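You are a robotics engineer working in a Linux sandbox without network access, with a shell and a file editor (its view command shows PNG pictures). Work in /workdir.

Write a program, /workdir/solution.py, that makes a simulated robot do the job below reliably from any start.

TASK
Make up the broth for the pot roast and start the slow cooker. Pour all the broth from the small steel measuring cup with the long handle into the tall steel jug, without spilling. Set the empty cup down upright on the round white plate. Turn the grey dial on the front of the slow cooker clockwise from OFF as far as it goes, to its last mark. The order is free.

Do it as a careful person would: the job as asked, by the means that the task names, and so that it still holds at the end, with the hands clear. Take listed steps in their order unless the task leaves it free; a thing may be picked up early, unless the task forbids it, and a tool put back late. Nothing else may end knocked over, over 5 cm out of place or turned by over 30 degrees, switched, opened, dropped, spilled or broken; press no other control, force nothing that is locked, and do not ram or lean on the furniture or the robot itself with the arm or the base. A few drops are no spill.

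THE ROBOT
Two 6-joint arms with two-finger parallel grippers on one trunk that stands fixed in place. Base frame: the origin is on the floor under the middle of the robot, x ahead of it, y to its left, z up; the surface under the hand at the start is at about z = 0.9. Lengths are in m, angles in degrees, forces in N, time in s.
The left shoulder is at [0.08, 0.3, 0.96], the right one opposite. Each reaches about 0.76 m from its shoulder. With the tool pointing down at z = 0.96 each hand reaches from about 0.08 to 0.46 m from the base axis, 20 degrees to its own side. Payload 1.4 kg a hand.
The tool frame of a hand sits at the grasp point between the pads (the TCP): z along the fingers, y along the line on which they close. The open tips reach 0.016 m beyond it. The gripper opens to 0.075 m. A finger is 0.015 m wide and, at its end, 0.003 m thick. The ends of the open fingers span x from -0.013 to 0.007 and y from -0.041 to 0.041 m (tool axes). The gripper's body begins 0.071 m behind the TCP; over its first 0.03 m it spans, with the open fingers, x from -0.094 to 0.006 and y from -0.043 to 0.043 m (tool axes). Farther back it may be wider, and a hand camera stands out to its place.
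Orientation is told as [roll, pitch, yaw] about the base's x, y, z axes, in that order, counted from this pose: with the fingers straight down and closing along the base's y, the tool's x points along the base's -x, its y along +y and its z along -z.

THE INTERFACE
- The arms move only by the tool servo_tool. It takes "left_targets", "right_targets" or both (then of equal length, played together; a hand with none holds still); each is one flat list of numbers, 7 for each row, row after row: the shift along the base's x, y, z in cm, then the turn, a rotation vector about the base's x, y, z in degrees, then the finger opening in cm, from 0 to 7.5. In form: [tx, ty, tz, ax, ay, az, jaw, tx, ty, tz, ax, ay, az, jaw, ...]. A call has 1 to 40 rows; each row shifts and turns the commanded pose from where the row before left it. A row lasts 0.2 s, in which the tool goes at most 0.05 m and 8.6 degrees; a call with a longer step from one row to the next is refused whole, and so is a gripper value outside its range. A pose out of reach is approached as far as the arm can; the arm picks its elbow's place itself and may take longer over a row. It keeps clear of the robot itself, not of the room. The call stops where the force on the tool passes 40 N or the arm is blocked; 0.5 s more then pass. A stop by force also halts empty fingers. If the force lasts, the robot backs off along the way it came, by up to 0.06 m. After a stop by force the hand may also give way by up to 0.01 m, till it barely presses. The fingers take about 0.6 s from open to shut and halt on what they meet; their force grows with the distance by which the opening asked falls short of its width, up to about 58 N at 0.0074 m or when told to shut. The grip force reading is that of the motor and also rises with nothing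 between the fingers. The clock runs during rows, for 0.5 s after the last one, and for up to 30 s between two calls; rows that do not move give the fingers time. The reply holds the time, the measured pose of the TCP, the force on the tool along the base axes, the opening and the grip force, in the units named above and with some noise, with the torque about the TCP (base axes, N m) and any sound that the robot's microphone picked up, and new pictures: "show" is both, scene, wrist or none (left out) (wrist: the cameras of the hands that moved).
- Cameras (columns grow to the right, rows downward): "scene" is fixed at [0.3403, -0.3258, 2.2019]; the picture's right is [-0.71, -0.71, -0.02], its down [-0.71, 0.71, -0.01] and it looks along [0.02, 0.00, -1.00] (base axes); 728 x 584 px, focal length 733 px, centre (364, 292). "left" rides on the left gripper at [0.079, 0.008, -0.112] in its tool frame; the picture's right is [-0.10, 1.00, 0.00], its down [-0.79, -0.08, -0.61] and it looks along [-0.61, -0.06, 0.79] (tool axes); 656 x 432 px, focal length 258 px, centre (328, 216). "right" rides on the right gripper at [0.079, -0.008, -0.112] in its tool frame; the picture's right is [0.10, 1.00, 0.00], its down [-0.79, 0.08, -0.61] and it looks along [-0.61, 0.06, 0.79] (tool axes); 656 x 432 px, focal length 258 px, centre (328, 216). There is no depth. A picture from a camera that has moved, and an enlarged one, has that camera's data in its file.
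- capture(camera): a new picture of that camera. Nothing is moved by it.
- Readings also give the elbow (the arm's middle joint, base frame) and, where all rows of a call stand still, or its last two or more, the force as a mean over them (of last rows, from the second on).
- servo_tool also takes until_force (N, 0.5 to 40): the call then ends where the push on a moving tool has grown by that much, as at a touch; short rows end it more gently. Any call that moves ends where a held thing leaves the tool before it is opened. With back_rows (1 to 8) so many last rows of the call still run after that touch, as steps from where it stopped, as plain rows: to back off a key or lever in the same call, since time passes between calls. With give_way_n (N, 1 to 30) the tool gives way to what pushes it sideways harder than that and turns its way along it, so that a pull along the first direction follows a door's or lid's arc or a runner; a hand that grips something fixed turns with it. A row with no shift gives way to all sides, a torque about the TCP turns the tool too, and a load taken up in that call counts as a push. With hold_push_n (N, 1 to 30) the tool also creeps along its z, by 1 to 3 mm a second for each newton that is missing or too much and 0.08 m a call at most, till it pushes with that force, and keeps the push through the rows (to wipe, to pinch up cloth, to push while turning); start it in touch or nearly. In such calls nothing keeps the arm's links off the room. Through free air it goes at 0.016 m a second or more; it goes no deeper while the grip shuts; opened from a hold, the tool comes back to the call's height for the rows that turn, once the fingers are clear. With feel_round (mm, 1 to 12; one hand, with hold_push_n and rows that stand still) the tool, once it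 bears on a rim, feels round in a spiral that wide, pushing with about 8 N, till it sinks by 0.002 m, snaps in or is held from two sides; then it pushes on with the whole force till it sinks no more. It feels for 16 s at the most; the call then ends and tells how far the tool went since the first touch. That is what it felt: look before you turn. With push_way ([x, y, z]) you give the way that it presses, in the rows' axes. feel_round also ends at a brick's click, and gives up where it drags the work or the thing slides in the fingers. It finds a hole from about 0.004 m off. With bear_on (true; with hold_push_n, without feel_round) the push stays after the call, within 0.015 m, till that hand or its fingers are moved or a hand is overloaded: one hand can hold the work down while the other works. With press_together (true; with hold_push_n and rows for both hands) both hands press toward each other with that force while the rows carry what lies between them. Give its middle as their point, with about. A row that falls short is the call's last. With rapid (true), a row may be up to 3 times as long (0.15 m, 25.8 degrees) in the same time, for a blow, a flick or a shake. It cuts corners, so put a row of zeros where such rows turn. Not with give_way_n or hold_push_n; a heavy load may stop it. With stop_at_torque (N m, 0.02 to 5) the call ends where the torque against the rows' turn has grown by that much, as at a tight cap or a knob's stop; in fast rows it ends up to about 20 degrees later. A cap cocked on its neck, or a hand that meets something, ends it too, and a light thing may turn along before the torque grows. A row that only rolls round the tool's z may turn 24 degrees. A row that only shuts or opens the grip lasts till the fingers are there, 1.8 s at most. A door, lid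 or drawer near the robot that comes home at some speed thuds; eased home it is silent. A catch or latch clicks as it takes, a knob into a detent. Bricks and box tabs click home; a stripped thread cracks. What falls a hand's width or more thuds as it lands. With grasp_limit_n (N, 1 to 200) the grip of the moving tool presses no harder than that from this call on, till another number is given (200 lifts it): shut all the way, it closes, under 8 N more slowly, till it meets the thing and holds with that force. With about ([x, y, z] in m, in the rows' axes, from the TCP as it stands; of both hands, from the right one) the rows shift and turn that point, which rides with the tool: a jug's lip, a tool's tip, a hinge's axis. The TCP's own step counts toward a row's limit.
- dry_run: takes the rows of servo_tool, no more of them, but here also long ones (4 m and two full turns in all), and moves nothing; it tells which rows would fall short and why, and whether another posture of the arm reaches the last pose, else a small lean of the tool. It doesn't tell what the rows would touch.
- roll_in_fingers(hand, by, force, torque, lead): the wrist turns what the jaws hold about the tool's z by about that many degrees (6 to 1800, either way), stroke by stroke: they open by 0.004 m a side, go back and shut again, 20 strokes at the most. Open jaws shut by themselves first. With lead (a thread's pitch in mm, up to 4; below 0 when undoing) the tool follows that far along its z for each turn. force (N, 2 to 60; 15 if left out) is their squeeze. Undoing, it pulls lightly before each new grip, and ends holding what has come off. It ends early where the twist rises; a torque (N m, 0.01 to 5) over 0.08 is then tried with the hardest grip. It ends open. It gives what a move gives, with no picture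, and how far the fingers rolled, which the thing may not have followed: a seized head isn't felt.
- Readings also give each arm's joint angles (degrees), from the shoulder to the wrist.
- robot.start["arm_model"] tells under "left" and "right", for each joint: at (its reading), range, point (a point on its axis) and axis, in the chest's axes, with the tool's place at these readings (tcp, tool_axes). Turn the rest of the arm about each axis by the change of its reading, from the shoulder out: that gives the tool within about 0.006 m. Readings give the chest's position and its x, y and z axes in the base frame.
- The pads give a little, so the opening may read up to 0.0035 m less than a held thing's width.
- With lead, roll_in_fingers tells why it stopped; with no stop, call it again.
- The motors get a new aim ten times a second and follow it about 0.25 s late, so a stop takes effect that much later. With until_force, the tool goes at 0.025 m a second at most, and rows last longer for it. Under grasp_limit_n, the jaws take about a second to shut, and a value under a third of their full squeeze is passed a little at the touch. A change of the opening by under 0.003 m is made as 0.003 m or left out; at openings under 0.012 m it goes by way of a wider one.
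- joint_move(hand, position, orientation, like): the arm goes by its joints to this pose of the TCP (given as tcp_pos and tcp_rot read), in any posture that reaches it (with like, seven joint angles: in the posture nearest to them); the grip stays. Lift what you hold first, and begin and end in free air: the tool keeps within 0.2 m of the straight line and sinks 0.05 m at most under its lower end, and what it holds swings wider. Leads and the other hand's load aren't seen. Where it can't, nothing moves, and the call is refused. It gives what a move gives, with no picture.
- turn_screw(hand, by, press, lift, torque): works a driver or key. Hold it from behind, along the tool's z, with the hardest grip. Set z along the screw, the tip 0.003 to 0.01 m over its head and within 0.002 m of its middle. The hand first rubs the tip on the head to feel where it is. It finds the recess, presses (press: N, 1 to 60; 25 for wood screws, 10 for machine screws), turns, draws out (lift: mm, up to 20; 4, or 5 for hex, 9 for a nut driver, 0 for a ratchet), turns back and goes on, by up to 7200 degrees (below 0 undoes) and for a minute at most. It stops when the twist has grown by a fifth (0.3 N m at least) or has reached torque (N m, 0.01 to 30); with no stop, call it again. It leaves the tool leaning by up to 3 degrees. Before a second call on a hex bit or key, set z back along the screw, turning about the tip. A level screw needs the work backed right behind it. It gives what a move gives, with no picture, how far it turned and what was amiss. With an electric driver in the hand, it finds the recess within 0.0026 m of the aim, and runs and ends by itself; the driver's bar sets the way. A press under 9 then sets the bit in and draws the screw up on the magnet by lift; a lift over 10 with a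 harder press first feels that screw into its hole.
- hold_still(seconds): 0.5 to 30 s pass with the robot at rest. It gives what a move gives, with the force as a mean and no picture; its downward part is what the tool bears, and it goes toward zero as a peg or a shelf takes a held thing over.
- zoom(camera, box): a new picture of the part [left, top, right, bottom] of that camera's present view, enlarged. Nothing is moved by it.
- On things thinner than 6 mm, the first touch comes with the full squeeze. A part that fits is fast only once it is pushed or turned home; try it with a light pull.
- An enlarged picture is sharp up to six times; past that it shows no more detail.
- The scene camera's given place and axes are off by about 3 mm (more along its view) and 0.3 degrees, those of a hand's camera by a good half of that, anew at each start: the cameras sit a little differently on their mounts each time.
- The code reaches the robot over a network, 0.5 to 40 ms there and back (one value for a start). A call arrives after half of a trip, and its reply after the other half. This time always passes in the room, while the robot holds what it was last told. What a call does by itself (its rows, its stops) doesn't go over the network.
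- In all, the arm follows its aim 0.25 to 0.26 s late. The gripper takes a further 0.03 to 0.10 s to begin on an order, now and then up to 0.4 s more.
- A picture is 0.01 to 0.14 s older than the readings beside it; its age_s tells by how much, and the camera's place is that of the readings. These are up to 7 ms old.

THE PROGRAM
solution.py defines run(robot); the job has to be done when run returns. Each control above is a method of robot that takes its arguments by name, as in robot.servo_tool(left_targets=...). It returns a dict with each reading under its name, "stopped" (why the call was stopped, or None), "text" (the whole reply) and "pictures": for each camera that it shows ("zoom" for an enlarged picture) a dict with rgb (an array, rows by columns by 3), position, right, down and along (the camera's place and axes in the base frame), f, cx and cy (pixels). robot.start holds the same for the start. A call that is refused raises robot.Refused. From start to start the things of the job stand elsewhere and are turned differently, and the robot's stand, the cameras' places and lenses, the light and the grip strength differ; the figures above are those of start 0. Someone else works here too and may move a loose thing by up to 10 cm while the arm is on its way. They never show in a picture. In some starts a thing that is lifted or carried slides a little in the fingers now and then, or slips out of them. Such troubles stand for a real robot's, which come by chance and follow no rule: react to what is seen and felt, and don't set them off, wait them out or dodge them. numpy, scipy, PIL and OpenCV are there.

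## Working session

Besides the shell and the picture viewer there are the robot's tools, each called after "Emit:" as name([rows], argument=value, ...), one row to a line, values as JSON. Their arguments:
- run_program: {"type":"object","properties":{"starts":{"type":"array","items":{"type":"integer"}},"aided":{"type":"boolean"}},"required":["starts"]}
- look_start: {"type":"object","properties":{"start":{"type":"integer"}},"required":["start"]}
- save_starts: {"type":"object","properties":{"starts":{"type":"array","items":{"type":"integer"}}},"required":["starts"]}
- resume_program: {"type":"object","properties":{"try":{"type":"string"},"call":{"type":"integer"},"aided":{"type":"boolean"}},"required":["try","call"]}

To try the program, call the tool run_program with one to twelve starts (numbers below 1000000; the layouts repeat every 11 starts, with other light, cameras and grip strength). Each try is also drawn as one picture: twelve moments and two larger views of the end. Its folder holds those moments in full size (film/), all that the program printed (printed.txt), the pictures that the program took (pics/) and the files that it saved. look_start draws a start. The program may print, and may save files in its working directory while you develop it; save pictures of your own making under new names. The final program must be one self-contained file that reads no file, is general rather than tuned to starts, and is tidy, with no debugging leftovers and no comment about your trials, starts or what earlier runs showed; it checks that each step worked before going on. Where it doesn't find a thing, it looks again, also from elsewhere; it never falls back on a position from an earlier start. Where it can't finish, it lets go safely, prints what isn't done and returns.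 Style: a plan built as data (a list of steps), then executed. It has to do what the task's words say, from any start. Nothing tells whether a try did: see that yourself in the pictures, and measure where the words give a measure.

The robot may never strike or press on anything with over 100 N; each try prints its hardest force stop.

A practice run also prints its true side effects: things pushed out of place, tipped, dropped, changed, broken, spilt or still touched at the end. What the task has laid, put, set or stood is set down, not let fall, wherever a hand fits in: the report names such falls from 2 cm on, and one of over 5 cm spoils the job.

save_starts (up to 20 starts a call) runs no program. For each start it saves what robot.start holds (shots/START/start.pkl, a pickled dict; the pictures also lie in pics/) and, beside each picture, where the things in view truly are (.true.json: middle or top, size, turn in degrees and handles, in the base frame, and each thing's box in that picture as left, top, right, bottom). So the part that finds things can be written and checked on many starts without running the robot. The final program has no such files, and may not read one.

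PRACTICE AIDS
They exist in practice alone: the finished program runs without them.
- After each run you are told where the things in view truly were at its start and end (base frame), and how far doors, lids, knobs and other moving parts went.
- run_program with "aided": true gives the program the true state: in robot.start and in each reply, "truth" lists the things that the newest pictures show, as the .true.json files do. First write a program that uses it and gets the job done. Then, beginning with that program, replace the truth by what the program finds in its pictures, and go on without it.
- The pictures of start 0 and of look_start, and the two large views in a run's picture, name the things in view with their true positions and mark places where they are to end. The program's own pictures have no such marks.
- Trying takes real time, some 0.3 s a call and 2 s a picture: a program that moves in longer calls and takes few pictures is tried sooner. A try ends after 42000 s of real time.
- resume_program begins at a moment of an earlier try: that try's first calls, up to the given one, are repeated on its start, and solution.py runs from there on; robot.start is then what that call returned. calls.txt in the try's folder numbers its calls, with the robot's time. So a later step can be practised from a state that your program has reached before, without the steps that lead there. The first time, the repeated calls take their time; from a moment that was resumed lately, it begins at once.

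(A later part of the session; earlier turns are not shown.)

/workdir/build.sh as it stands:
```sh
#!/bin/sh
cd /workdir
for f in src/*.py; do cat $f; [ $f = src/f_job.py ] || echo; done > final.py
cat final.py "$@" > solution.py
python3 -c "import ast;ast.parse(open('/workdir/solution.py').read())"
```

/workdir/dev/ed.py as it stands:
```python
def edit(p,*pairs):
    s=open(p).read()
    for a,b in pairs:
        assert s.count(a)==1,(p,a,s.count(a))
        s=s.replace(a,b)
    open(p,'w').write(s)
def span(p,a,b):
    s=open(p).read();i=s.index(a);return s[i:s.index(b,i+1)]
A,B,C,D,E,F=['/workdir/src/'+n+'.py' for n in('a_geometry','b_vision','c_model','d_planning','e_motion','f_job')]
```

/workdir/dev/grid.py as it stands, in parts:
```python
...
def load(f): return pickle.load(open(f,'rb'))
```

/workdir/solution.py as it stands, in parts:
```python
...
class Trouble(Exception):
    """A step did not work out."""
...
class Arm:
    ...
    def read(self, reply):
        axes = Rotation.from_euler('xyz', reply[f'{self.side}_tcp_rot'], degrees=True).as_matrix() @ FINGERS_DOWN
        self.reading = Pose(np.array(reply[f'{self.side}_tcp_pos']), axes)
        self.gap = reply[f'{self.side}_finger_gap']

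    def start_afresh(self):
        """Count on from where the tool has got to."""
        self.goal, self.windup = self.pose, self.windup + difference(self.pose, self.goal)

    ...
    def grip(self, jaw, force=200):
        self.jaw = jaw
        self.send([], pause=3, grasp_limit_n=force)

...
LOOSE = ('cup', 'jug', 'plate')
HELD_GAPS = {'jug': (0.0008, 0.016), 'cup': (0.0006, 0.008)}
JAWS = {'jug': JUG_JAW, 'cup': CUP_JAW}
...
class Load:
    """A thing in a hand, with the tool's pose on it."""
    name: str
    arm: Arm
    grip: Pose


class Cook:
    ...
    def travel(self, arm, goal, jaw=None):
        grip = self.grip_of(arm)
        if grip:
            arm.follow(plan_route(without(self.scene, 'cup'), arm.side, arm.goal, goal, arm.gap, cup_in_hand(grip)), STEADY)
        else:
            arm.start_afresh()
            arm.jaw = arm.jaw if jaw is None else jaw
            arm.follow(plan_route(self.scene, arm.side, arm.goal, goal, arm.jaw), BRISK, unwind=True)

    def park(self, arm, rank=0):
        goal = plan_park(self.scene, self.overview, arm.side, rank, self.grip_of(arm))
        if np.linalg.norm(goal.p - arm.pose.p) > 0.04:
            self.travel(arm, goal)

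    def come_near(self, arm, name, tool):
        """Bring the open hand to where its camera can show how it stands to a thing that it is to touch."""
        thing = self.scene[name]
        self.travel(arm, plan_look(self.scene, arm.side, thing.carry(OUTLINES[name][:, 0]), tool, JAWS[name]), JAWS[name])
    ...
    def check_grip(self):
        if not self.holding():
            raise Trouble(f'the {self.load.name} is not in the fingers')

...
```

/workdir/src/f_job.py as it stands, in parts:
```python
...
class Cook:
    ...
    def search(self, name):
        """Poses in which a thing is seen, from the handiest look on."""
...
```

View /workdir/runs/028_start14/film.png

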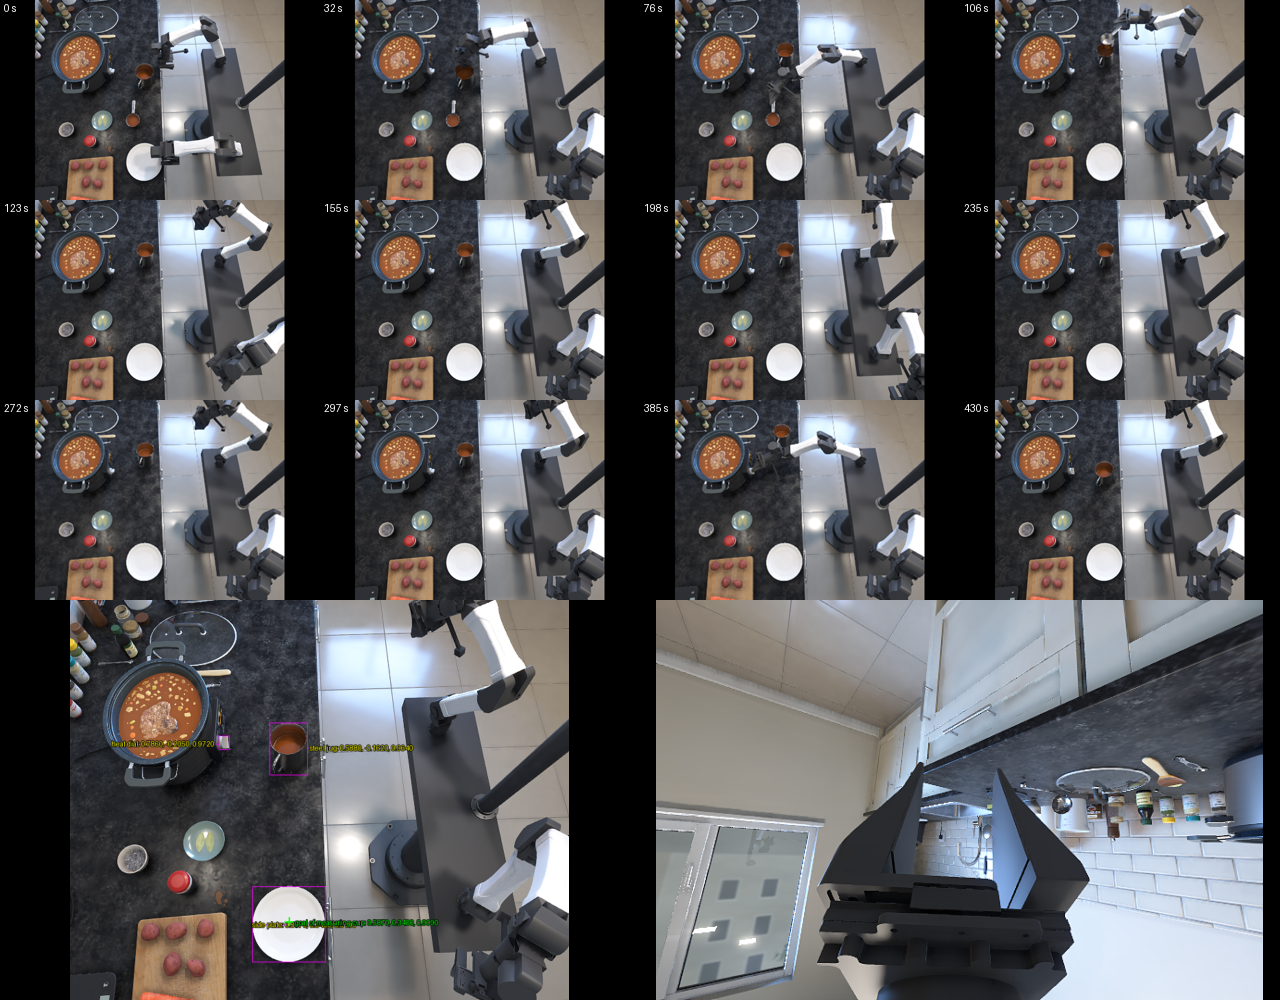

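```bash
cd /workdir && python3 - <<'E'
import glob,re
for f in sorted(glob.glob('runs/02[0-8]*/trace.txt')):
    g=[]
    for l in open(f):
        m=re.search(r'gap (-?[\d.e-]+) ([\d.]+)',l)
        if m and float(m.group(1))<0.003: g.append((float(m.group(1)),float(m.group(2))))
    out=[];
    for a,b in g:
        s=f'{a*1000:.1f}'+('' if b>40 else f'({b:.0f})')
        if not out or out[-1]!=s: out.append(s)
    print(f.split('/')[1],' '.join(out)[:230])
E
```

```text
020_start5 2.5
024_start5 
025_start5 
026_start4 0.0(39) 0.0(40) 0.0(39) 0.0(38) 0.0(39) 0.0(40) 0.0(39) 2.4 2.1 0.0(40) 0.0(39) 0.0(40) 0.0(39)
026_start7 0.0 1.8 1.6 1.3
026_start9 1.9 1.7
027_start1 2.2 1.9
027_start10 
027_start16 0.0 2.2 2.0
027_start8 2.2 1.9 1.5 1.2
028_start14 1.8 1.7 1.8 1.4 0.6
028_start18 0.0 1.8 1.5 1.8 1.3
028_start21 2.2 1.9
028_start22 2.2 1.9
028_start23 2.0 1.8
028_start27 0.0 2.2 2.0 1.8
```

View /workdir/runs/028_start14/film/03_106s.png

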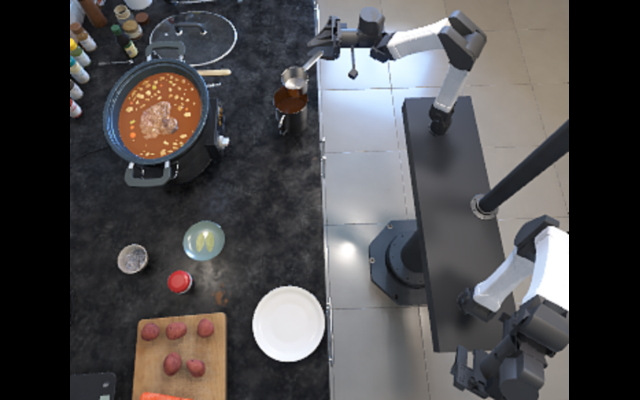

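```bash
cd /workdir && grep -rhi -E "slip|left the|leaves|no longer|lost" runs/*/printed.txt runs/*/trace.txt 2>/dev/null | cut -c1-300 | head -20; grep -rl -i -E "slip|left the|leaves|no longer|lost" runs/*/printed.txt runs/*/trace.txt runs/*/calls.txt 2>/dev/null; ls runs
```

```text
Trying to make room in front of the dial: the right arm was stopped: stopped in row 10 (right hand): the held thing left the tool; the commanded pose is now the measured one.
Trying to make room in front of the dial: the right arm was stopped: stopped in row 10 (right hand): the held thing left the tool; the commanded pose is now the measured one.
r t 36.9 err [ 6. 25. 13.] [ 0.3 -2.5  0.1] F [1.2, 0.5, -0.6] [-0.11, 0.12, -0.02] gap 0.0 40.3 stopped in row 1 (right hand): the held thing left the tool; the commanded pose is now the measured one 
Trying to pour the broth into the jug: the right arm was stopped: stopped in row 4 (right hand): the held thing left the tool; the commanded pose is now the measured one.
Trying to put the jug back: the right arm was stopped: stopped in row 7 (right hand): the held thing left the tool; the commanded pose is now the measured one.
p [ 673. -244. 1119.] lag [-3.  5. 13.] [ 1.3 -2.   0.7] q [ 3.5 35.4 50.2 27.5  6.5 -1.4] dq [ 0.2 -1.7  1.5 -1.9  0.9  0.9] sl 28 Fz -0.8 [0.637, -0.189, 0.964] -42.0 0 0.9 stopped in row 3 (right hand): the held thing left the tool;
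Trying to turn the dial to its last mark: the right arm was stopped: stopped in row 30 (right hand): the held thing left the tool; the commanded pose is now the measured one.
  31.9     r # 26 25 [ 0.558 -0.314  1.066] err [ 31. 186.  38.] [ 3.6 -7.5 -0.1] gap 0.0 40.1 F [2.9, 0.3, 2.7] [-0.01, 0.08, 0.03] stopped in row 10 (right hand): the held thing left the tool; the commanded pose is now the measured one stopped in row 10 (right hand): the held thing left the tool; 
  59.1     r # 46 19 [ 0.55  -0.391  1.056] err [ 28. 107.  29.] [ 2.8 -7.1 -0.8] gap 0.0 36.4 F [0.9, -0.3, 0.4] [0.01, 0.07, -0.02] stopped in row 10 (right hand): the held thing left the tool; the commanded pose is now the measured one stopped in row 10 (right hand): the held thing left the tool;
  36.1     r # 29 32 [0.433 0.059 1.044] err [-125.  322.  -47.] [  1.8  -1.1 -56.4] gap 0.0 40.4 F [1.2, -0.1, 0.2] [0.0, 0.02, 0.0] stopped in row 4 (right hand): the held thing left the tool; the commanded pose is now the measured one stopped in row 4 (right hand): the held thing left the tool; t
  36.1   TROUBLE travel the right arm was stopped: stopped in row 4 (right hand): the held thing left the tool; the commanded pose is now the measured one
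 169.0     r # 106 25 [ 0.545 -0.427  1.091] err [ -12. -207.   58.] [ -0.9 -10.5   1.3] gap 0.0 40.0 F [-0.1, -1.0, -0.3] [-0.02, 0.02, 0.0] stopped in row 7 (right hand): the held thing left the tool; the commanded pose is now the measured one stopped in row 7 (right hand): the held thing left the
 169.0   TROUBLE move_jug the right arm was stopped: stopped in row 7 (right hand): the held thing left the tool; the commanded pose is now the measured one
 178.3     r # 104 30 [ 0.77  -0.261  0.991] err [ 2. -0. 18.] [-0.8 -0.9 -1. ] gap 0.0 39.5 F [-7.4, 0.2, -1.3] [0.02, 0.03, -0.03] stopped in row 30 (right hand): the held thing left the tool; the commanded pose is now the measured one heard: click, click, click stopped in row 30 (right hand): the
runs/011_start2/printed.txt
runs/012_start2/printed.txt
runs/014_start2/printed.txt
runs/018_start2/printed.txt
runs/022_start5/printed.txt
runs/026_start4/printed.txt
runs/011_start2/trace.txt
runs/014_start2/trace.txt
runs/018_start2/trace.txt
runs/026_start4/trace.txt
002_start1
003_start2
004_start2
009_start2
010_start2
011_start2
012_start2
013_start6
013_start9
014_start1
014_start2
014_start6
014_start9
015_start1
015_start13
016_start6
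017_start6
018_start2
018_start6
019_start0
019_start3
019_start4
019_start5
020_start5
021_start5
022_start5
023_start5
024_start5
025_start5
026_start4
026_start7
026_start9
027_start1
027_start10
027_start16
027_start8
028_start14
028_start18
028_start21
028_start22
028_start23
028_start27
```

```bash
cd /workdir && sed -n '/ 2[0-9]\.[0-9] lift_cup/,/ 60\./p' runs/014_start2/trace.txt | cut -c1-230 | head -50; grep -n -B12 -A25 "stopped in row 4" runs/014_start2/trace.txt | cut -c1-230 | head -80; grep -n -B6 -A3 "stopped in row" runs/011_start2/trace.txt | cut -c1-250| head -30
```

```text
50-  23.9     r # 19 1 [0.439 0.073 0.94 ] err [-0. -1. -3.] [-0.1  0.  -0. ] gap 0.055 0.2 F [-2.3, -3.6, -1.3] [0.0, -0.05, -0.03] 
51-  24.7     r # 20 1 [0.44  0.074 0.943] err [1. 0. 1.] [ 0.1 -0.   0. ] gap 0.055 0.0 F [-3.2, -5.0, -1.2] [0.03, -0.04, 0.01] 
52-  26.0     r # 21 3 [0.441 0.075 0.944] err [1. 1. 2.] [0.1 0.1 0. ] gap 0.018 52.0 F [-0.7, 1.1, 1.9] [-0.06, 0.04, -0.05] 
53-  28.0     r # 22 2 [0.44  0.074 0.945] err [-1. -0. -7.] [-0.2  0.3  0.2] gap 0.018 52.3 F [-2.1, -3.1, -1.5] [0.05, -0.09, -0.04] 
54-  28.7     r # 23 1 [0.437 0.072 0.947] err [-3. -3. -5.] [-1.   1.5  0.4] gap 0.018 51.9 F [-3.1, -6.7, -4.0] [0.04, -0.03, -0.06] 
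55-  29.4     r # 24 1 [0.439 0.074 0.949] err [-2. -1. -3.] [-0.3  1.   0.4] gap 0.018 52.2 F [-1.3, -3.4, -2.5] [-0.02, 0.14, 0.01] 
56-  30.1     r # 25 1 [0.44  0.076 0.951] err [-0.  2. -1.] [0.3 0.4 0.3] gap 0.018 52.5 F [-1.6, 1.8, -2.0] [-0.01, 0.22, 0.04] 
57-  31.5     r # 26 4 [0.441 0.076 0.971] err [ 1.  2. -8.] [-0.1  0.3  0.2] gap 0.018 51.9 F [-4.1, -7.3, -5.0] [0.13, 0.11, 0.02] 
58-  32.4     r # 27 2 [0.441 0.075 0.976] err [ 0.  0. -3.] [-0.4  0.2 -0.1] gap 0.018 51.7 F [0.1, -1.4, -4.1] [0.05, 0.15, 0.05] 
59-  33.1     r # 28 1 [0.441 0.074 0.979] err [ 0. -1.  0.] [-0.3  0.3 -0.2] gap 0.018 52.0 F [3.1, 5.8, -1.2] [-0.07, 0.09, -0.02] 
60-  33.1    safest pour: right risk 0.07 cost 0.11 lean 54 at [ 0.07   0.015 -0.007]
61-  33.1 travel
62:  36.1     r # 29 32 [0.433 0.059 1.044] err [-125.  322.  -47.] [  1.8  -1.1 -56.4] gap 0.0 40.4 F [1.2, -0.1, 0.2] [0.0, 0.02, 0.0] stopped in row 4 (right hand): the held thing left the tool; the commanded pose is now the me
63:  36.1   TROUBLE travel the right arm was stopped: stopped in row 4 (right hand): the held thing left the tool; the commanded pose is now the measured one
64-  36.1 recover
65-  36.1 let_go
66-  37.6     r # 30 3 [0.433 0.059 1.044] err [-0.  0.  0.] [0. 0. 0.] gap 0.0553 0.0 F [0.1, 0.0, -0.2] [0.02, 0.0, -0.01] 
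67-  40.4     r # 31 6 [0.4   0.061 1.125] err [-0. -1.  3.] [ 0.4 -0.   0.2] gap 0.0553 0.1 F [-1.5, -5.3, -4.0] [0.06, 0.01, 0.05] 
68-  40.4 park
69-  40.4 travel
70-  45.6     r # 32 23 [ 0.17  -0.492  1.117] err [-0. -1. -3.] [-0.4  0.1 -0.7] gap 0.0553 0.1 F [3.1, 0.2, -0.5] [-0.04, -0.05, -0.09] 
71-  45.6 park
72-  45.6 park
73-  45.6 locate jug
74-  45.6    pic p10_sz # 33 cup ([0.437, 0.07, 0.926], 178.0, 0) jug ([0.54, -0.195, 0.964], 56.0, 0) dial -60.0
75-  45.6    jug [ 0.552 -0.168  1.027] yaw -124 merit 0.61
76-  45.6 locate plate
77-  45.6    pic p11_sz # 34 cup ([0.437, 0.07, 0.926], 178.0, 0) jug ([0.54, -0.195, 0.964], 56.0, 0) dial -60.0
78-  45.6    plate [0.458 0.287 0.92 ] yaw 1 merit 0.60
79-  45.6 locate cup
80-  45.6    pic p12_sz # 35 cup ([0.437, 0.07, 0.926], 178.0, 0) jug ([0.54, -0.195, 0.964], 56.0, 0) dial -60.0
81-  45.6    cup [0.478 0.077 0.951] yaw 179 merit 0.95
82-  45.6    safest take the cup where it has to go: right risk 0.20 cost 0.44 lean 55 at [ 0.078  0.    -0.007]
83-  45.6 pick_up cup 0.035
84-  45.6 travel 0.055
85-  53.3     r # 36 27 [0.367 0.081 1.018] err [-1.  2.  6.] [ 0.3 -0.5  0.5] gap 0.0553 0.1 F [-0.1, 2.7, 2.7] [-0.09, 0.01, -0.04] 
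86-  53.3    pic p13_r # 37 cup ([0.437, 0.07, 0.926], 178.0, 0) jug ([0.54, -0.195, 0.964], 56.0, 0) dial -60.0
87-  53.3    sight merit 0.56 shift [  4.729 -20.844  -4.122] turn [ 2.6  1.1 -3. ]
88-  54.7     r # 38 3 [0.404 0.063 0.989] err [-2.  1.  5.] [-0.  -0.2  0.5] gap 0.0553 0.0 F [-0.9, 0.0, 1.7] [-0.07, -0.02, -0.02] 
49-  24.9     r # 20 2 [ 0.548 -0.231  1.012] err [-4. -2. -6.] [-0.6  1.7 -0. ] gap 0.005 52.2 F [8.1, 1.0, 0.8] [-0.18, 0.07, 0.02] 
50-  25.8     r # 21 2 [ 0.548 -0.231  1.012] err [-4. -1. -6.] [-0.5  1.7  0.1] gap 0.005 52.0 F [-1.2, -0.5, -5.3] [-0.24, -0.02, 0.02] 
51-  26.7     r # 22 2 [ 0.544 -0.232  1.014] err [ -8.  -2. -14.] [-0.8  2.9  0. ] gap 0.005 52.0 F [-7.8, -1.5, -10.1] [-0.24, -0.07, -0.04] 
52-  27.9     r # 23 3 [ 0.551 -0.231  1.023] err [-1. -1. -5.] [-0.5  1.3 -0. ] gap 0.005 52.2 F [-1.0, -0.3, -8.6] [-0.43, 0.11, 0.0] 
53-  28.6     r # 24 1 [ 0.554 -0.229  1.026] err [ 2.  1. -2.] [-0.3  0.3  0.1] gap 0.005 52.3 F [8.8, 2.3, -2.2] [-0.35, 0.19, -0.02] 
54-  29.3     r # 25 1 [ 0.555 -0.23   1.025] err [ 2. -1. -3.] [-0.1  0.2  0.1] gap 0.005 51.8 F [12.0, 1.6, -2.0] [-0.4, 0.03, 0.0] 
55:  31.9     r # 26 25 [ 0.558 -0.314  1.066] err [ 31. 186.  38.] [ 3.6 -7.5 -0.1] gap 0.0 40.1 F [2.9, 0.3, 2.7] [-0.01, 0.08, 0.03] stopped in row 10 (right hand): the held thing left the tool; the commanded pose is now the measured one stopped i
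56-  31.9 recover
57-  31.9 let_go
58-  33.5     r # 27 3 [ 0.559 -0.314  1.066] err [0. 0. 0.] [-0.1 -0.1  0. ] gap 0.0445 0.0 F [-2.7, 0.8, -1.0] [-0.02, -0.02, 0.0] 
--
83-  51.5     r # 40 2 [ 0.532 -0.298  1.012] err [-5. -1. -5.] [-0.2  2.  -0.1] gap 0.0055 51.9 F [-7.0, 0.2, -8.4] [-0.02, -0.1, -0.03] 
84-  52.4     r # 41 2 [ 0.533 -0.297  1.012] err [-4.  0. -5.] [-0.3  1.7  0.3] gap 0.0055 52.2 F [6.1, 0.2, 0.4] [0.06, 0.24, 0.01] 
85-  53.5     r # 42 2 [ 0.53  -0.299  1.014] err [ -7.  -2. -13.] [-0.8  2.8  0.2] gap 0.0055 51.9 F [-11.3, 0.1, -12.4] [-0.27, -0.05, 0.01] 
86-  54.6     r # 43 3 [ 0.533 -0.299  1.018] err [ -5.  -2. -10.] [-0.8  2.3  0.3] gap 0.0055 52.1 F [-7.4, -0.1, -10.8] [-0.3, 0.08, 0.0] 
87-  55.5     r # 44 2 [ 0.539 -0.298  1.023] err [ 1. -1. -4.] [-0.5  0.6 -0. ] gap 0.0055 51.9 F [3.4, 0.4, -5.8] [-0.34, 0.2, 0.03] 
88-  56.2     r # 45 1 [ 0.54  -0.297  1.024] err [ 2.  0. -4.] [-0.2  0.3 -0.4] gap 0.0055 52.3 F [-4.6, -0.6, -10.4] [-0.34, 0.07, 0.06] 
89:  59.1     r # 46 19 [ 0.55  -0.391  1.056] err [ 28. 107.  29.] [ 2.8 -7.1 -0.8] gap 0.0 36.4 F [0.9, -0.3, 0.4] [0.01, 0.07, -0.02] stopped in row 10 (right hand): the held thing left the tool; the commanded pose is now the measured one stopped 
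90-  59.1 recover
91-  59.1 let_go
92-  60.6     r # 47 3 [ 0.55  -0.391  1.057] err [ 0. -0.  0.] [-0.1 -0.1  0. ] gap 0.0447 0.0 F [2.9, -1.7, 1.7] [0.04, 0.08, 0.0] 
```

```bash
cd /workdir && python3 - <<'E'
import glob,re
import numpy as np
for f in sorted(glob.glob('runs/0[12]*/trace.txt')):
    e=[];h=[]
    for l in open(f):
        m=re.search(r'gap (-?[\d.e-]+) ([\d.]+)',l)
        if m:
            a,b=float(m.group(1)),float(m.group(2))
            if a==0: e.append(b)
            elif a<0.008 and b>20: h.append(b)
    if e or h: print(f.split('/')[1],'empty',(min(e),max(e),len(e)) if e else '', 'held',(min(h),max(h),len(h)) if h else '')
E
```

```text
011_start2 empty (36.4, 40.1, 2) held (51.5, 52.5, 52)
013_start6 empty  held (52.2, 53.6, 35)
013_start9 empty  held (54.1, 55.4, 18)
014_start1 empty (36.7, 41.0, 4) held 
014_start2 empty (40.4, 40.4, 1) held 
018_start2 empty (40.0, 40.0, 1) held (51.2, 52.6, 57)
018_start6 empty  held (52.3, 53.6, 52)
019_start0 empty  held (57.3, 58.9, 51)
019_start3 empty  held (53.3, 54.8, 48)
019_start4 empty (28.5, 39.6, 6) held 
019_start5 empty (41.3, 41.9, 13) held (53.3, 54.8, 64)
020_start5 empty  held (53.0, 54.7, 171)
024_start5 empty  held (53.6, 54.7, 22)
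025_start5 empty  held (53.2, 54.7, 14)
026_start4 empty (38.5, 39.9, 21) held (50.4, 51.5, 33)
026_start7 empty (43.2, 44.5, 14) held (56.4, 57.7, 34)
026_start9 empty  held (54.1, 55.6, 32)
027_start1 empty  held (52.2, 53.6, 35)
027_start10 empty  held (56.6, 57.5, 10)
027_start16 empty (41.3, 41.9, 14) held (53.5, 54.5, 31)
027_start8 empty  held (56.5, 57.3, 35)
028_start14 empty  held (53.7, 54.6, 31)
028_start18 empty (43.2, 44.2, 15) held (56.6, 57.6, 34)
028_start21 empty  held (56.5, 58.0, 38)
028_start22 empty  held (57.2, 58.5, 34)
028_start23 empty  held (52.4, 53.7, 35)
028_start27 empty (41.1, 42.3, 13) held (53.3, 54.6, 46)
```

```bash
cd /workdir && for r in 026_start4 026_start7 026_start9 027_start1 027_start8 027_start16 028_start18 028_start21 028_start22 028_start23 028_start27; do echo $r; grep -E "line_up|find_rim|sight merit" runs/$r/trace.txt | cut -c1-100 | grep -v sight; done
```

```text
026_start4
  79.8    find_rim [ 0.662 -0.093  1.097] yaw 0 merit 0.74
  79.8    line_up [ 0.    -0.002  0.   ]
  93.8    find_rim [ 0.662 -0.093  1.116] yaw 2 merit 0.66
 102.9    find_rim [0.612 0.281 0.995] yaw 1 merit 0.65
 102.9    line_up [ 0.001 -0.001  0.   ]
 121.3    find_rim [0.611 0.281 0.957] yaw -0 merit 0.59
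026_start7
  81.6    find_rim [ 0.679 -0.273  1.098] yaw 2 merit 0.75
  81.6    line_up [-0.003  0.016  0.   ]
  95.5    find_rim [ 0.677 -0.285  1.119] yaw 2 merit 0.60
 109.0    find_rim [0.592 0.281 0.992] yaw 3 merit 0.67
 109.0    line_up [-0.006  0.001  0.   ]
 126.9    find_rim [0.593 0.278 0.957] yaw 2 merit 0.63
026_start9
  44.5    find_rim [ 0.627 -0.26   1.098] yaw 6 merit 0.63
  44.5    line_up [-0.003 -0.004  0.   ]
  58.0    find_rim [ 0.632 -0.255  1.12 ] yaw 0 merit 0.55
  68.5    find_rim [0.56  0.191 0.994] yaw 3 merit 0.59
  68.5    line_up [0.001 0.001 0.   ]
  86.4    find_rim [0.555 0.189 0.957] yaw 3 merit 0.58
027_start1
  42.0    find_rim [ 0.432 -0.296  1.098] yaw 1 merit 0.66
  42.0    line_up [ 0.003 -0.004  0.   ]
  56.7    find_rim [ 0.425 -0.287  1.138] yaw -1 merit 0.62
  68.2    find_rim [0.541 0.145 0.992] yaw 2 merit 0.56
  68.2    line_up [0.002 0.002 0.   ]
  86.3    find_rim [0.54  0.142 0.957] yaw 4 merit 0.53
027_start8
  44.0    find_rim [ 0.613 -0.092  1.099] yaw -3 merit 0.70
  44.0    line_up [-0.001  0.002  0.   ]
  58.1    find_rim [ 0.615 -0.095  1.115] yaw 2 merit 0.59
  70.9    find_rim [0.56  0.354 0.994] yaw 0 merit 0.65
  70.9    line_up [ 0.001 -0.003  0.   ]
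  86.4    find_rim [0.555 0.355 0.957] yaw 0 merit 0.61
027_start16
  76.0    find_rim [ 0.635 -0.15   1.096] yaw 3 merit 0.71
  76.0    line_up [ 0.    -0.001  0.   ]
  88.6    find_rim [ 0.636 -0.155  1.108] yaw 1 merit 0.60
  97.3    find_rim [0.587 0.271 0.994] yaw 3 merit 0.62
  97.3    line_up [-0.001 -0.001  0.   ]
 117.4    find_rim [0.585 0.269 0.957] yaw 2 merit 0.58
028_start18
 100.7    find_rim [ 0.681 -0.279  1.097] yaw 3 merit 0.70
 100.7    line_up [-0.002  0.013  0.   ]
 114.4    find_rim [ 0.683 -0.295  1.122] yaw 1 merit 0.54
 128.0    find_rim [0.59  0.274 0.993] yaw 5 merit 0.59
 128.0    line_up [-0.006 -0.     0.   ]
 146.2    find_rim [0.593 0.272 0.957] yaw 2 merit 0.59
028_start21
  83.9    find_rim [ 0.593 -0.384  1.093] yaw 2 merit 0.70
  83.9    line_up [0.002 0.005 0.   ]
  97.3    find_rim [ 0.59  -0.39   1.112] yaw 2 merit 0.61
 111.8    find_rim [0.575 0.188 0.995] yaw 2 merit 0.63
 111.8    line_up [-0.004 -0.008  0.   ]
 129.0    find_rim [0.578 0.196 0.957] yaw 1 merit 0.61
028_start22
  46.1    find_rim [ 0.263 -0.665  1.097] yaw 0 merit 0.74
  46.1    line_up [0.004 0.005 0.   ]
  59.6    find_rim [ 0.257 -0.672  1.107] yaw 2 merit 0.66
  73.0    find_rim [ 0.602 -0.26   0.991] yaw 2 merit 0.65
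  73.0    line_up [ 0.004 -0.007  0.   ]
  88.9    find_rim [ 0.597 -0.251  0.957] yaw 4 merit 0.60
028_start23
  44.4    find_rim [ 0.431 -0.296  1.098] yaw 0 merit 0.71
  44.4    line_up [-0.002 -0.004  0.   ]
  59.4    find_rim [ 0.432 -0.285  1.131] yaw 2 merit 0.60
  70.7    find_rim [0.553 0.138 0.994] yaw -1 merit 0.54
  70.7    line_up [ 0.005 -0.003  0.   ]
  87.4    find_rim [0.549 0.142 0.957] yaw -0 merit 0.56
028_start27
  89.9    find_rim [ 0.642 -0.149  1.097] yaw 2 merit 0.66
  89.9    line_up [ 0.001 -0.003  0.   ]
 102.5    find_rim [ 0.642 -0.151  1.106] yaw 0 merit 0.61
 159.4    find_rim [0.603 0.27  0.994] yaw 3 merit 0.66
 159.4    line_up [-0.    -0.006  0.   ]
 174.7    find_rim [0.605 0.28  0.957] yaw 1 merit 0.62
```

```bash
cd /workdir && python3 - <<'E'
exec(open('/workdir/dev/ed.py').read())
edit(E,("""        self.gap = reply[f'{self.side}_finger_gap']
""","""        self.gap, self.squeeze = reply[f'{self.side}_finger_gap'], reply[f'{self.side}_grasp_force']
"""))
edit(F,('''    """A thing in a hand, with the tool's pose on it."""
    name: str
    arm: Arm
    grip: Pose
''','''    """A thing in a hand, with the tool's pose on it and the grip force with which it was taken."""
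    name: str
    arm: Arm
    grip: Pose
    squeeze: float

    @property
    def held(self):
        """Thin sheet may sink wholly into the pads, but the grip force drops only when it is gone."""
        return self.arm.gap > 0.0004 or self.arm.squeeze > 0.9 * self.squeeze
'''),
('''        arm.start_afresh()
        self.load = Load(name, arm, grip)
        self.check_grip()

    def holding(self):
        low, high = HELD_GAPS[self.load.name]
        return low < self.load.arm.gap < high

    def check_grip(self):
        if not self.holding():
            raise Trouble(f'the {self.load.name} is not in the fingers')
''','''        arm.start_afresh()
        low, high = HELD_GAPS[name]
        if not low < arm.gap < high:
            arm.grip(JAWS[name])
            raise Trouble(f'the fingers have missed the {name}')
        self.load = Load(name, arm, grip, arm.squeeze)

    def check_grip(self):
        if not self.load.held:
            raise Trouble(f'the {self.load.name} has slipped out of the fingers')
'''),
("if not self.holding():\n                self.scene","if not self.load.held:\n                self.scene"),
("'cup': (0.0006, 0.008)","'cup': (0.0004, 0.008)"))
E
./build.sh dev/trace.py; grep -n "holding" solution.py
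```

```text
(no output)
```

Emit:
run_program(starts=[14,2,6,101,102,103,104,105], aided=true)

```text
start 14: the program ran to its end; ended at 236 s after 138 calls; force stops 0; side effects: none; picture: runs/029_start14/film.png
truly, at the start (base frame, m): measuring cup middle [0.649, 0.07, 0.926], turned -92.0 degrees; steel jug middle [0.584, -0.146, 0.964], turned -113.0 degrees; side plate middle [0.587, 0.34, 0.91], turned -178.0 degrees; heat dial middle [0.786, -0.205, 0.972], turned to -60.0 degrees (shut -60.0, open 60.0); top drawer unit drawer middle [0.712, 0.362, 0.779], slid to 0.0 (shut 0.0, open 0.475); right pantry cupboard door middle [0.514, -0.399, 0.511], turned to 0.0 degrees (shut 0.0, open 108.0); second drawer unit drawer middle [0.712, 0.362, 0.635], slid to 0.0 (shut 0.0, open 0.475); red potato middle [0.813, 0.347, 0.939], turned -45.0 degrees; left pantry cupboard door middle [0.514, -0.101, 0.511], turned to 0.0 degrees (shut 0.0, open 108.0)
truly, at the end (base frame, m): measuring cup middle [0.569, 0.298, 0.932], turned -105.0 degrees; steel jug middle [0.585, -0.161, 0.964], turned -116.0 degrees; side plate middle [0.587, 0.34, 0.91], turned -178.0 degrees; heat dial middle [0.786, -0.205, 0.972], turned to 60.0 degrees (shut -60.0, open 60.0)
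truly, parts that move: heat dial turns from -60 (shut) to 60 (open) degrees: -60 at the start, -60 to 60 on the way, 60 at the end; top drawer unit drawer slides from 0 (shut) to 475 (open) mm: 0 at the start, 0 to 0 on the way, 0 at the end; right pantry cupboard door turns from 0 (shut) to 108 (open) degrees: 0 at the start, 0 to 0 on the way, 0 at the end; second drawer unit drawer slides from 0 (shut) to 475 (open) mm: 0 at the start, 0 to 0 on the way, 0 at the end; left pantry cupboard door turns from 0 (shut) to 108 (open) degrees: 0 at the start, 0 to 0 on the way, 0 at the end; timer key slides from 0 (shut) to 2 (open) mm: -0 at the start, -0 to -0 on the way, -0 at the end; clear key slides from 0 (shut) to 2 (open) mm: -0 at the start, -0 to -0 on the way, -0 at the end; dial turns from 0 (shut) to 355 (open) degrees: 0 at the start, 0 to 0 on the way, 0 at the end
Trying to make room in front of the dial: the cup has been moved.

start 2: the program ran to its end; ended at 181 s after 112 calls; force stops 0; side effects: none; picture: runs/029_start2/film.png
truly, at the start (base frame, m): measuring cup middle [0.471, 0.08, 0.926], turned 174.0 degrees; steel jug middle [0.54, -0.195, 0.964], turned 56.0 degrees; side plate middle [0.46, 0.28, 0.91], turned -90.0 degrees; heat dial middle [0.686, -0.205, 0.972], turned to -60.0 degrees (shut -60.0, open 60.0); top drawer unit drawer middle [0.612, 0.362, 0.779], slid to 0.0 (shut 0.0, open 0.475); bay leaf middle [0.665, 0.135, 0.905], turned -86.0 degrees; herb dish middle [0.68, 0.135, 0.909], turned -90.0 degrees; right pantry cupboard door middle [0.414, -0.399, 0.511], turned to 0.0 degrees (shut 0.0, open 108.0); bay leaf middle [0.694, 0.135, 0.905], turned -95.0 degrees; second drawer unit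 drawer middle [0.612, 0.362, 0.635], slid to 0.0 (shut 0.0, open 0.475); kitchen timer middle [0.73, 0.26, 0.917], turned -78.0 degrees; dial middle [0.73, 0.26, 0.948], turned to 0.0 degrees (shut 0.0, open 355.0); left pantry cupboard door middle [0.414, -0.101, 0.511], turned to 0.0 degrees (shut 0.0, open 108.0)
truly, at the end (base frame, m): measuring cup middle [0.418, 0.272, 0.932], turned -170.0 degrees; steel jug middle [0.543, -0.205, 0.964], turned 57.0 degrees; side plate middle [0.46, 0.28, 0.91], turned -90.0 degrees; heat dial middle [0.686, -0.205, 0.972], turned to 60.0 degrees (shut -60.0, open 60.0)
truly, parts that move: heat dial turns from -60 (shut) to 60 (open) degrees: -60 at the start, -60 to 60 on the way, 60 at the end; top drawer unit drawer slides from 0 (shut) to 475 (open) mm: 0 at the start, 0 to 0 on the way, 0 at the end; right pantry cupboard door turns from 0 (shut) to 108 (open) degrees: 0 at the start, 0 to 0 on the way, 0 at the end; second drawer unit drawer slides from 0 (shut) to 475 (open) mm: 0 at the start, 0 to 0 on the way, 0 at the end; dial turns from 0 (shut) to 355 (open) degrees: 0 at the start, 0 to 0 on the way, 0 at the end; left pantry cupboard door turns from 0 (shut) to 108 (open) degrees: 0 at the start, 0 to 0 on the way, 0 at the end; timer key slides from 0 (shut) to 2 (open) mm: -0 at the start, -0 to -0 on the way, -0 at the end; clear key slides from 0 (shut) to 2 (open) mm: -0 at the start, -0 to -0 on the way, -0 at the end

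start 6: the program ran to its end; ended at 183 s after 116 calls; force stops 0; side effects: none; picture: runs/029_start6/film.png
truly, at the start (base frame, m): measuring cup middle [0.517, 0.063, 0.926], turned 175.0 degrees; steel jug middle [0.48, -0.133, 0.964], turned 52.0 degrees; side plate middle [0.461, 0.28, 0.91], turned -90.0 degrees; heat dial middle [0.686, -0.205, 0.972], turned to -60.0 degrees (shut -60.0, open 60.0); top drawer unit drawer middle [0.612, 0.362, 0.779], slid to 0.0 (shut 0.0, open 0.475); red potato middle [0.654, 0.385, 0.939], turned -45.0 degrees; clear key middle [0.695, -0.308, 0.963], slid to -0.0 (shut 0.0, open 0.002); timer key middle [0.695, -0.269, 0.963], slid to -0.0 (shut 0.0, open 0.002); bay leaf middle [0.666, 0.135, 0.905], turned -86.0 degrees; right pantry cupboard door middle [0.414, -0.399, 0.511], turned to 0.0 degrees (shut 0.0, open 108.0); second drawer unit drawer middle [0.612, 0.362, 0.635], slid to 0.0 (shut 0.0, open 0.475); red potato middle [0.669, 0.482, 0.939], turned -61.0 degrees; herb dish middle [0.681, 0.135, 0.909], turned -90.0 degrees; bay leaf middle [0.695, 0.135, 0.905], turned -95.0 degrees; kitchen timer middle [0.731, 0.26, 0.917], turned -78.0 degrees; dial middle [0.731, 0.26, 0.948], turned to 0.0 degrees (shut 0.0, open 355.0)
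truly, at the end (base frame, m): measuring cup middle [0.424, 0.266, 0.932], turned -161.0 degrees; steel jug middle [0.47, -0.131, 0.964], turned 58.0 degrees; side plate middle [0.461, 0.28, 0.91], turned -90.0 degrees; heat dial middle [0.686, -0.205, 0.972], turned to 60.0 degrees (shut -60.0, open 60.0)
truly, parts that move: heat dial turns from -60 (shut) to 60 (open) degrees: -60 at the start, -60 to 60 on the way, 60 at the end; top drawer unit drawer slides from 0 (shut) to 475 (open) mm: 0 at the start, 0 to 0 on the way, 0 at the end; clear key slides from 0 (shut) to 2 (open) mm: -0 at the start, -0 to -0 on the way, -0 at the end; timer key slides from 0 (shut) to 2 (open) mm: -0 at the start, -0 to -0 on the way, -0 at the end; right pantry cupboard door turns from 0 (shut) to 108 (open) degrees: 0 at the start, 0 to 0 on the way, 0 at the end; second drawer unit drawer slides from 0 (shut) to 475 (open) mm: 0 at the start, 0 to 0 on the way, 0 at the end; dial turns from 0 (shut) to 355 (open) degrees: 0 at the start, 0 to 0 on the way, 0 at the end; left pantry cupboard door turns from 0 (shut) to 108 (open) degrees: 0 at the start, 0 to 0 on the way, 0 at the end

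start 101: the program ran to its end; ended at 183 s after 111 calls; force stops 0; side effects: none; picture: runs/029_start101/film.png
truly, at the start (base frame, m): measuring cup middle [0.471, 0.08, 0.926], turned 174.0 degrees; steel jug middle [0.54, -0.195, 0.964], turned 56.0 degrees; side plate middle [0.46, 0.28, 0.91], turned -90.0 degrees; heat dial middle [0.686, -0.205, 0.972], turned to -60.0 degrees (shut -60.0, open 60.0); top drawer unit drawer middle [0.612, 0.362, 0.779], slid to 0.0 (shut 0.0, open 0.475); bay leaf middle [0.665, 0.135, 0.905], turned -86.0 degrees; red potato middle [0.653, 0.385, 0.939], turned -45.0 degrees; herb dish middle [0.68, 0.135, 0.909], turned -90.0 degrees; clear key middle [0.695, -0.308, 0.963], slid to -0.0 (shut 0.0, open 0.002); right pantry cupboard door middle [0.414, -0.399, 0.511], turned to 0.0 degrees (shut 0.0, open 108.0); timer key middle [0.695, -0.269, 0.963], slid to -0.0 (shut 0.0, open 0.002); bay leaf middle [0.694, 0.135, 0.905], turned -95.0 degrees; second drawer unit drawer middle [0.612, 0.362, 0.635], slid to 0.0 (shut 0.0, open 0.475); kitchen timer middle [0.73, 0.26, 0.917], turned -78.0 degrees; dial middle [0.73, 0.26, 0.948], turned to 0.0 degrees (shut 0.0, open 355.0); left pantry cupboard door middle [0.414, -0.101, 0.511], turned to 0.0 degrees (shut 0.0, open 108.0)
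truly, at the end (base frame, m): measuring cup middle [0.418, 0.27, 0.932], turned -164.0 degrees; steel jug middle [0.535, -0.202, 0.964], turned 58.0 degrees; side plate middle [0.46, 0.28, 0.91], turned -90.0 degrees; heat dial middle [0.686, -0.205, 0.972], turned to 60.0 degrees (shut -60.0, open 60.0)
truly, parts that move: heat dial turns from -60 (shut) to 60 (open) degrees: -60 at the start, -60 to 60 on the way, 60 at the end; top drawer unit drawer slides from 0 (shut) to 475 (open) mm: 0 at the start, 0 to 0 on the way, 0 at the end; clear key slides from 0 (shut) to 2 (open) mm: -0 at the start, -0 to -0 on the way, -0 at the end; right pantry cupboard door turns from 0 (shut) to 108 (open) degrees: 0 at the start, 0 to 0 on the way, 0 at the end; timer key slides from 0 (shut) to 2 (open) mm: -0 at the start, -0 to -0 on the way, -0 at the end; second drawer unit drawer slides from 0 (shut) to 475 (open) mm: 0 at the start, 0 to 0 on the way, 0 at the end; dial turns from 0 (shut) to 355 (open) degrees: 0 at the start, 0 to 0 on the way, 0 at the end; left pantry cupboard door turns from 0 (shut) to 108 (open) degrees: 0 at the start, 0 to 0 on the way, 0 at the end

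start 102: the program ran to its end; ended at 232 s after 139 calls; force stops 0; side effects: none; picture: runs/029_start102/film.png
truly, at the start (base frame, m): measuring cup middle [0.649, 0.07, 0.926], turned -92.0 degrees; steel jug middle [0.584, -0.146, 0.964], turned -113.0 degrees; side plate middle [0.587, 0.34, 0.91], turned -178.0 degrees; heat dial middle [0.786, -0.205, 0.972], turned to -60.0 degrees (shut -60.0, open 60.0); top drawer unit drawer middle [0.712, 0.362, 0.779], slid to 0.0 (shut 0.0, open 0.475); right pantry cupboard door middle [0.514, -0.399, 0.511], turned to 0.0 degrees (shut 0.0, open 108.0); second drawer unit drawer middle [0.712, 0.362, 0.635], slid to 0.0 (shut 0.0, open 0.475); red potato middle [0.813, 0.347, 0.939], turned -45.0 degrees; left pantry cupboard door middle [0.514, -0.101, 0.511], turned to 0.0 degrees (shut 0.0, open 108.0)
truly, at the end (base frame, m): measuring cup middle [0.577, 0.3, 0.932], turned -100.0 degrees; steel jug middle [0.584, -0.151, 0.964], turned -105.0 degrees; side plate middle [0.587, 0.34, 0.91], turned -178.0 degrees; heat dial middle [0.786, -0.205, 0.972], turned to 60.0 degrees (shut -60.0, open 60.0)
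truly, parts that move: heat dial turns from -60 (shut) to 60 (open) degrees: -60 at the start, -60 to 60 on the way, 60 at the end; top drawer unit drawer slides from 0 (shut) to 475 (open) mm: 0 at the start, 0 to 0 on the way, 0 at the end; right pantry cupboard door turns from 0 (shut) to 108 (open) degrees: 0 at the start, 0 to 0 on the way, 0 at the end; second drawer unit drawer slides from 0 (shut) to 475 (open) mm: 0 at the start, 0 to 0 on the way, 0 at the end; left pantry cupboard door turns from 0 (shut) to 108 (open) degrees: 0 at the start, 0 to 0 on the way, 0 at the end; timer key slides from 0 (shut) to 2 (open) mm: -0 at the start, -0 to -0 on the way, -0 at the end; clear key slides from 0 (shut) to 2 (open) mm: -0 at the start, -0 to -0 on the way, -0 at the end; dial turns from 0 (shut) to 355 (open) degrees: 0 at the start, 0 to 0 on the way, 0 at the end

start 103: the program ran to its end; ended at 261 s after 159 calls; force stops 0; side effects: none; picture: runs/029_start103/film.png
truly, at the start (base frame, m): measuring cup middle [0.649, 0.073, 0.926], turned 86.0 degrees; steel jug middle [0.675, -0.16, 0.964], turned 89.0 degrees; side plate middle [0.61, 0.282, 0.91], turned 85.0 degrees; heat dial middle [0.786, -0.255, 0.972], turned to -60.0 degrees (shut -60.0, open 60.0); top drawer unit drawer middle [0.712, 0.312, 0.779], slid to 0.0 (shut 0.0, open 0.475); second drawer unit drawer middle [0.712, 0.312, 0.635], slid to 0.0 (shut 0.0, open 0.475); red potato middle [0.813, 0.294, 0.939], turned -45.0 degrees; left pantry cupboard door middle [0.514, -0.151, 0.511], turned to 0.0 degrees (shut 0.0, open 108.0); right pantry cupboard door middle [0.514, -0.449, 0.511], turned to 0.0 degrees (shut 0.0, open 108.0); red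 potato middle [0.828, 0.391, 0.939], turned -61.0 degrees
truly, at the end (base frame, m): measuring cup middle [0.569, 0.274, 0.932], turned -174.0 degrees; steel jug middle [0.661, -0.167, 0.964], turned 78.0 degrees; side plate middle [0.61, 0.282, 0.91], turned 85.0 degrees; heat dial middle [0.786, -0.255, 0.972], turned to 60.0 degrees (shut -60.0, open 60.0)
truly, parts that move: heat dial turns from -60 (shut) to 60 (open) degrees: -60 at the start, -60 to 60 on the way, 60 at the end; top drawer unit drawer slides from 0 (shut) to 475 (open) mm: 0 at the start, 0 to 0 on the way, 0 at the end; second drawer unit drawer slides from 0 (shut) to 475 (open) mm: 0 at the start, 0 to 0 on the way, 0 at the end; left pantry cupboard door turns from 0 (shut) to 108 (open) degrees: 0 at the start, 0 to 0 on the way, 0 at the end; right pantry cupboard door turns from 0 (shut) to 108 (open) degrees: 0 at the start, 0 to 0 on the way, 0 at the end; dial turns from 0 (shut) to 355 (open) degrees: 0 at the start, 0 to 0 on the way, 0 at the end; timer key slides from 0 (shut) to 2 (open) mm: -0 at the start, -0 to -0 on the way, -0 at the end; clear key slides from 0 (shut) to 2 (open) mm: -0 at the start, -0 to -0 on the way, -0 at the end
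Trying to put the jug back: the right arm was stopped: stopped in row 26 (right hand): the held thing left the tool; the commanded pose is now the measured one.

start 104: the program ran to its end; ended at 228 s after 135 calls; force stops 0; side effects: none; picture: runs/029_start104/film.png
truly, at the start (base frame, m): measuring cup middle [0.603, -0.009, 0.926], turned 5.0 degrees; steel jug middle [0.631, -0.182, 0.964], turned -44.0 degrees; side plate middle [0.598, 0.278, 0.91], turned 30.0 degrees; heat dial middle [0.786, -0.255, 0.972], turned to -60.0 degrees (shut -60.0, open 60.0); top drawer unit drawer middle [0.712, 0.312, 0.779], slid to 0.0 (shut 0.0, open 0.475); second drawer unit drawer middle [0.712, 0.312, 0.635], slid to 0.0 (shut 0.0, open 0.475); red potato middle [0.813, 0.287, 0.939], turned -45.0 degrees; right pantry cupboard door middle [0.514, -0.449, 0.511], turned to 0.0 degrees (shut 0.0, open 108.0); left pantry cupboard door middle [0.514, -0.151, 0.511], turned to 0.0 degrees (shut 0.0, open 108.0); red potato middle [0.828, 0.384, 0.939], turned -61.0 degrees
truly, at the end (base frame, m): measuring cup middle [0.544, 0.282, 0.932], turned 165.0 degrees; steel jug middle [0.635, -0.175, 0.964], turned -43.0 degrees; side plate middle [0.598, 0.278, 0.91], turned 30.0 degrees; heat dial middle [0.786, -0.255, 0.972], turned to 60.0 degrees (shut -60.0, open 60.0)
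truly, parts that move: heat dial turns from -60 (shut) to 60 (open) degrees: -60 at the start, -60 to 60 on the way, 60 at the end; top drawer unit drawer slides from 0 (shut) to 475 (open) mm: 0 at the start, 0 to 0 on the way, 0 at the end; second drawer unit drawer slides from 0 (shut) to 475 (open) mm: 0 at the start, 0 to 0 on the way, 0 at the end; right pantry cupboard door turns from 0 (shut) to 108 (open) degrees: 0 at the start, 0 to 0 on the way, 0 at the end; left pantry cupboard door turns from 0 (shut) to 108 (open) degrees: 0 at the start, 0 to 0 on the way, 0 at the end; dial turns from 0 (shut) to 355 (open) degrees: 0 at the start, 0 to 0 on the way, 0 at the end; timer key slides from 0 (shut) to 2 (open) mm: -0 at the start, -0 to -0 on the way, -0 at the end; clear key slides from 0 (shut) to 2 (open) mm: -0 at the start, -0 to -0 on the way, -0 at the end

start 105: the program ran to its end; ended at 183 s after 114 calls; force stops 0; side effects: none; picture: runs/029_start105/film.png
truly, at the start (base frame, m): measuring cup middle [0.517, 0.063, 0.926], turned 175.0 degrees; steel jug middle [0.48, -0.133, 0.964], turned 52.0 degrees; side plate middle [0.461, 0.28, 0.91], turned -90.0 degrees; heat dial middle [0.686, -0.205, 0.972], turned to -60.0 degrees (shut -60.0, open 60.0); top drawer unit drawer middle [0.612, 0.362, 0.779], slid to 0.0 (shut 0.0, open 0.475); red potato middle [0.654, 0.385, 0.939], turned -45.0 degrees; bay leaf middle [0.666, 0.135, 0.905], turned -86.0 degrees; right pantry cupboard door middle [0.414, -0.399, 0.511], turned to 0.0 degrees (shut 0.0, open 108.0); second drawer unit drawer middle [0.612, 0.362, 0.635], slid to 0.0 (shut 0.0, open 0.475); herb dish middle [0.681, 0.135, 0.909], turned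 -90.0 degrees; red potato middle [0.669, 0.482, 0.939], turned -61.0 degrees; bay leaf middle [0.695, 0.135, 0.905], turned -95.0 degrees; kitchen timer middle [0.731, 0.26, 0.917], turned -78.0 degrees; dial middle [0.731, 0.26, 0.948], turned to 0.0 degrees (shut 0.0, open 355.0); left pantry cupboard door middle [0.414, -0.101, 0.511], turned to 0.0 degrees (shut 0.0, open 108.0); red potato middle [0.729, 0.39, 0.941], turned 16.0 degrees
truly, at the end (base frame, m): measuring cup middle [0.421, 0.261, 0.932], turned -160.0 degrees; steel jug middle [0.48, -0.12, 0.964], turned 47.0 degrees; side plate middle [0.461, 0.28, 0.91], turned -90.0 degrees; heat dial middle [0.686, -0.205, 0.972], turned to 60.0 degrees (shut -60.0, open 60.0)
truly, parts that move: heat dial turns from -60 (shut) to 60 (open) degrees: -60 at the start, -60 to 60 on the way, 60 at the end; top drawer unit drawer slides from 0 (shut) to 475 (open) mm: 0 at the start, 0 to 0 on the way, 0 at the end; right pantry cupboard door turns from 0 (shut) to 108 (open) degrees: 0 at the start, 0 to 0 on the way, 0 at the end; second drawer unit drawer slides from 0 (shut) to 475 (open) mm: 0 at the start, 0 to 0 on the way, 0 at the end; dial turns from 0 (shut) to 355 (open) degrees: 0 at the start, 0 to 0 on the way, 0 at the end; left pantry cupboard door turns from 0 (shut) to 108 (open) degrees: 0 at the start, 0 to 0 on the way, 0 at the end; timer key slides from 0 (shut) to 2 (open) mm: -0 at the start, -0 to -0 on the way, -0 at the end; clear key slides from 0 (shut) to 2 (open) mm: -0 at the start, -0 to -0 on the way, -0 at the end
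```

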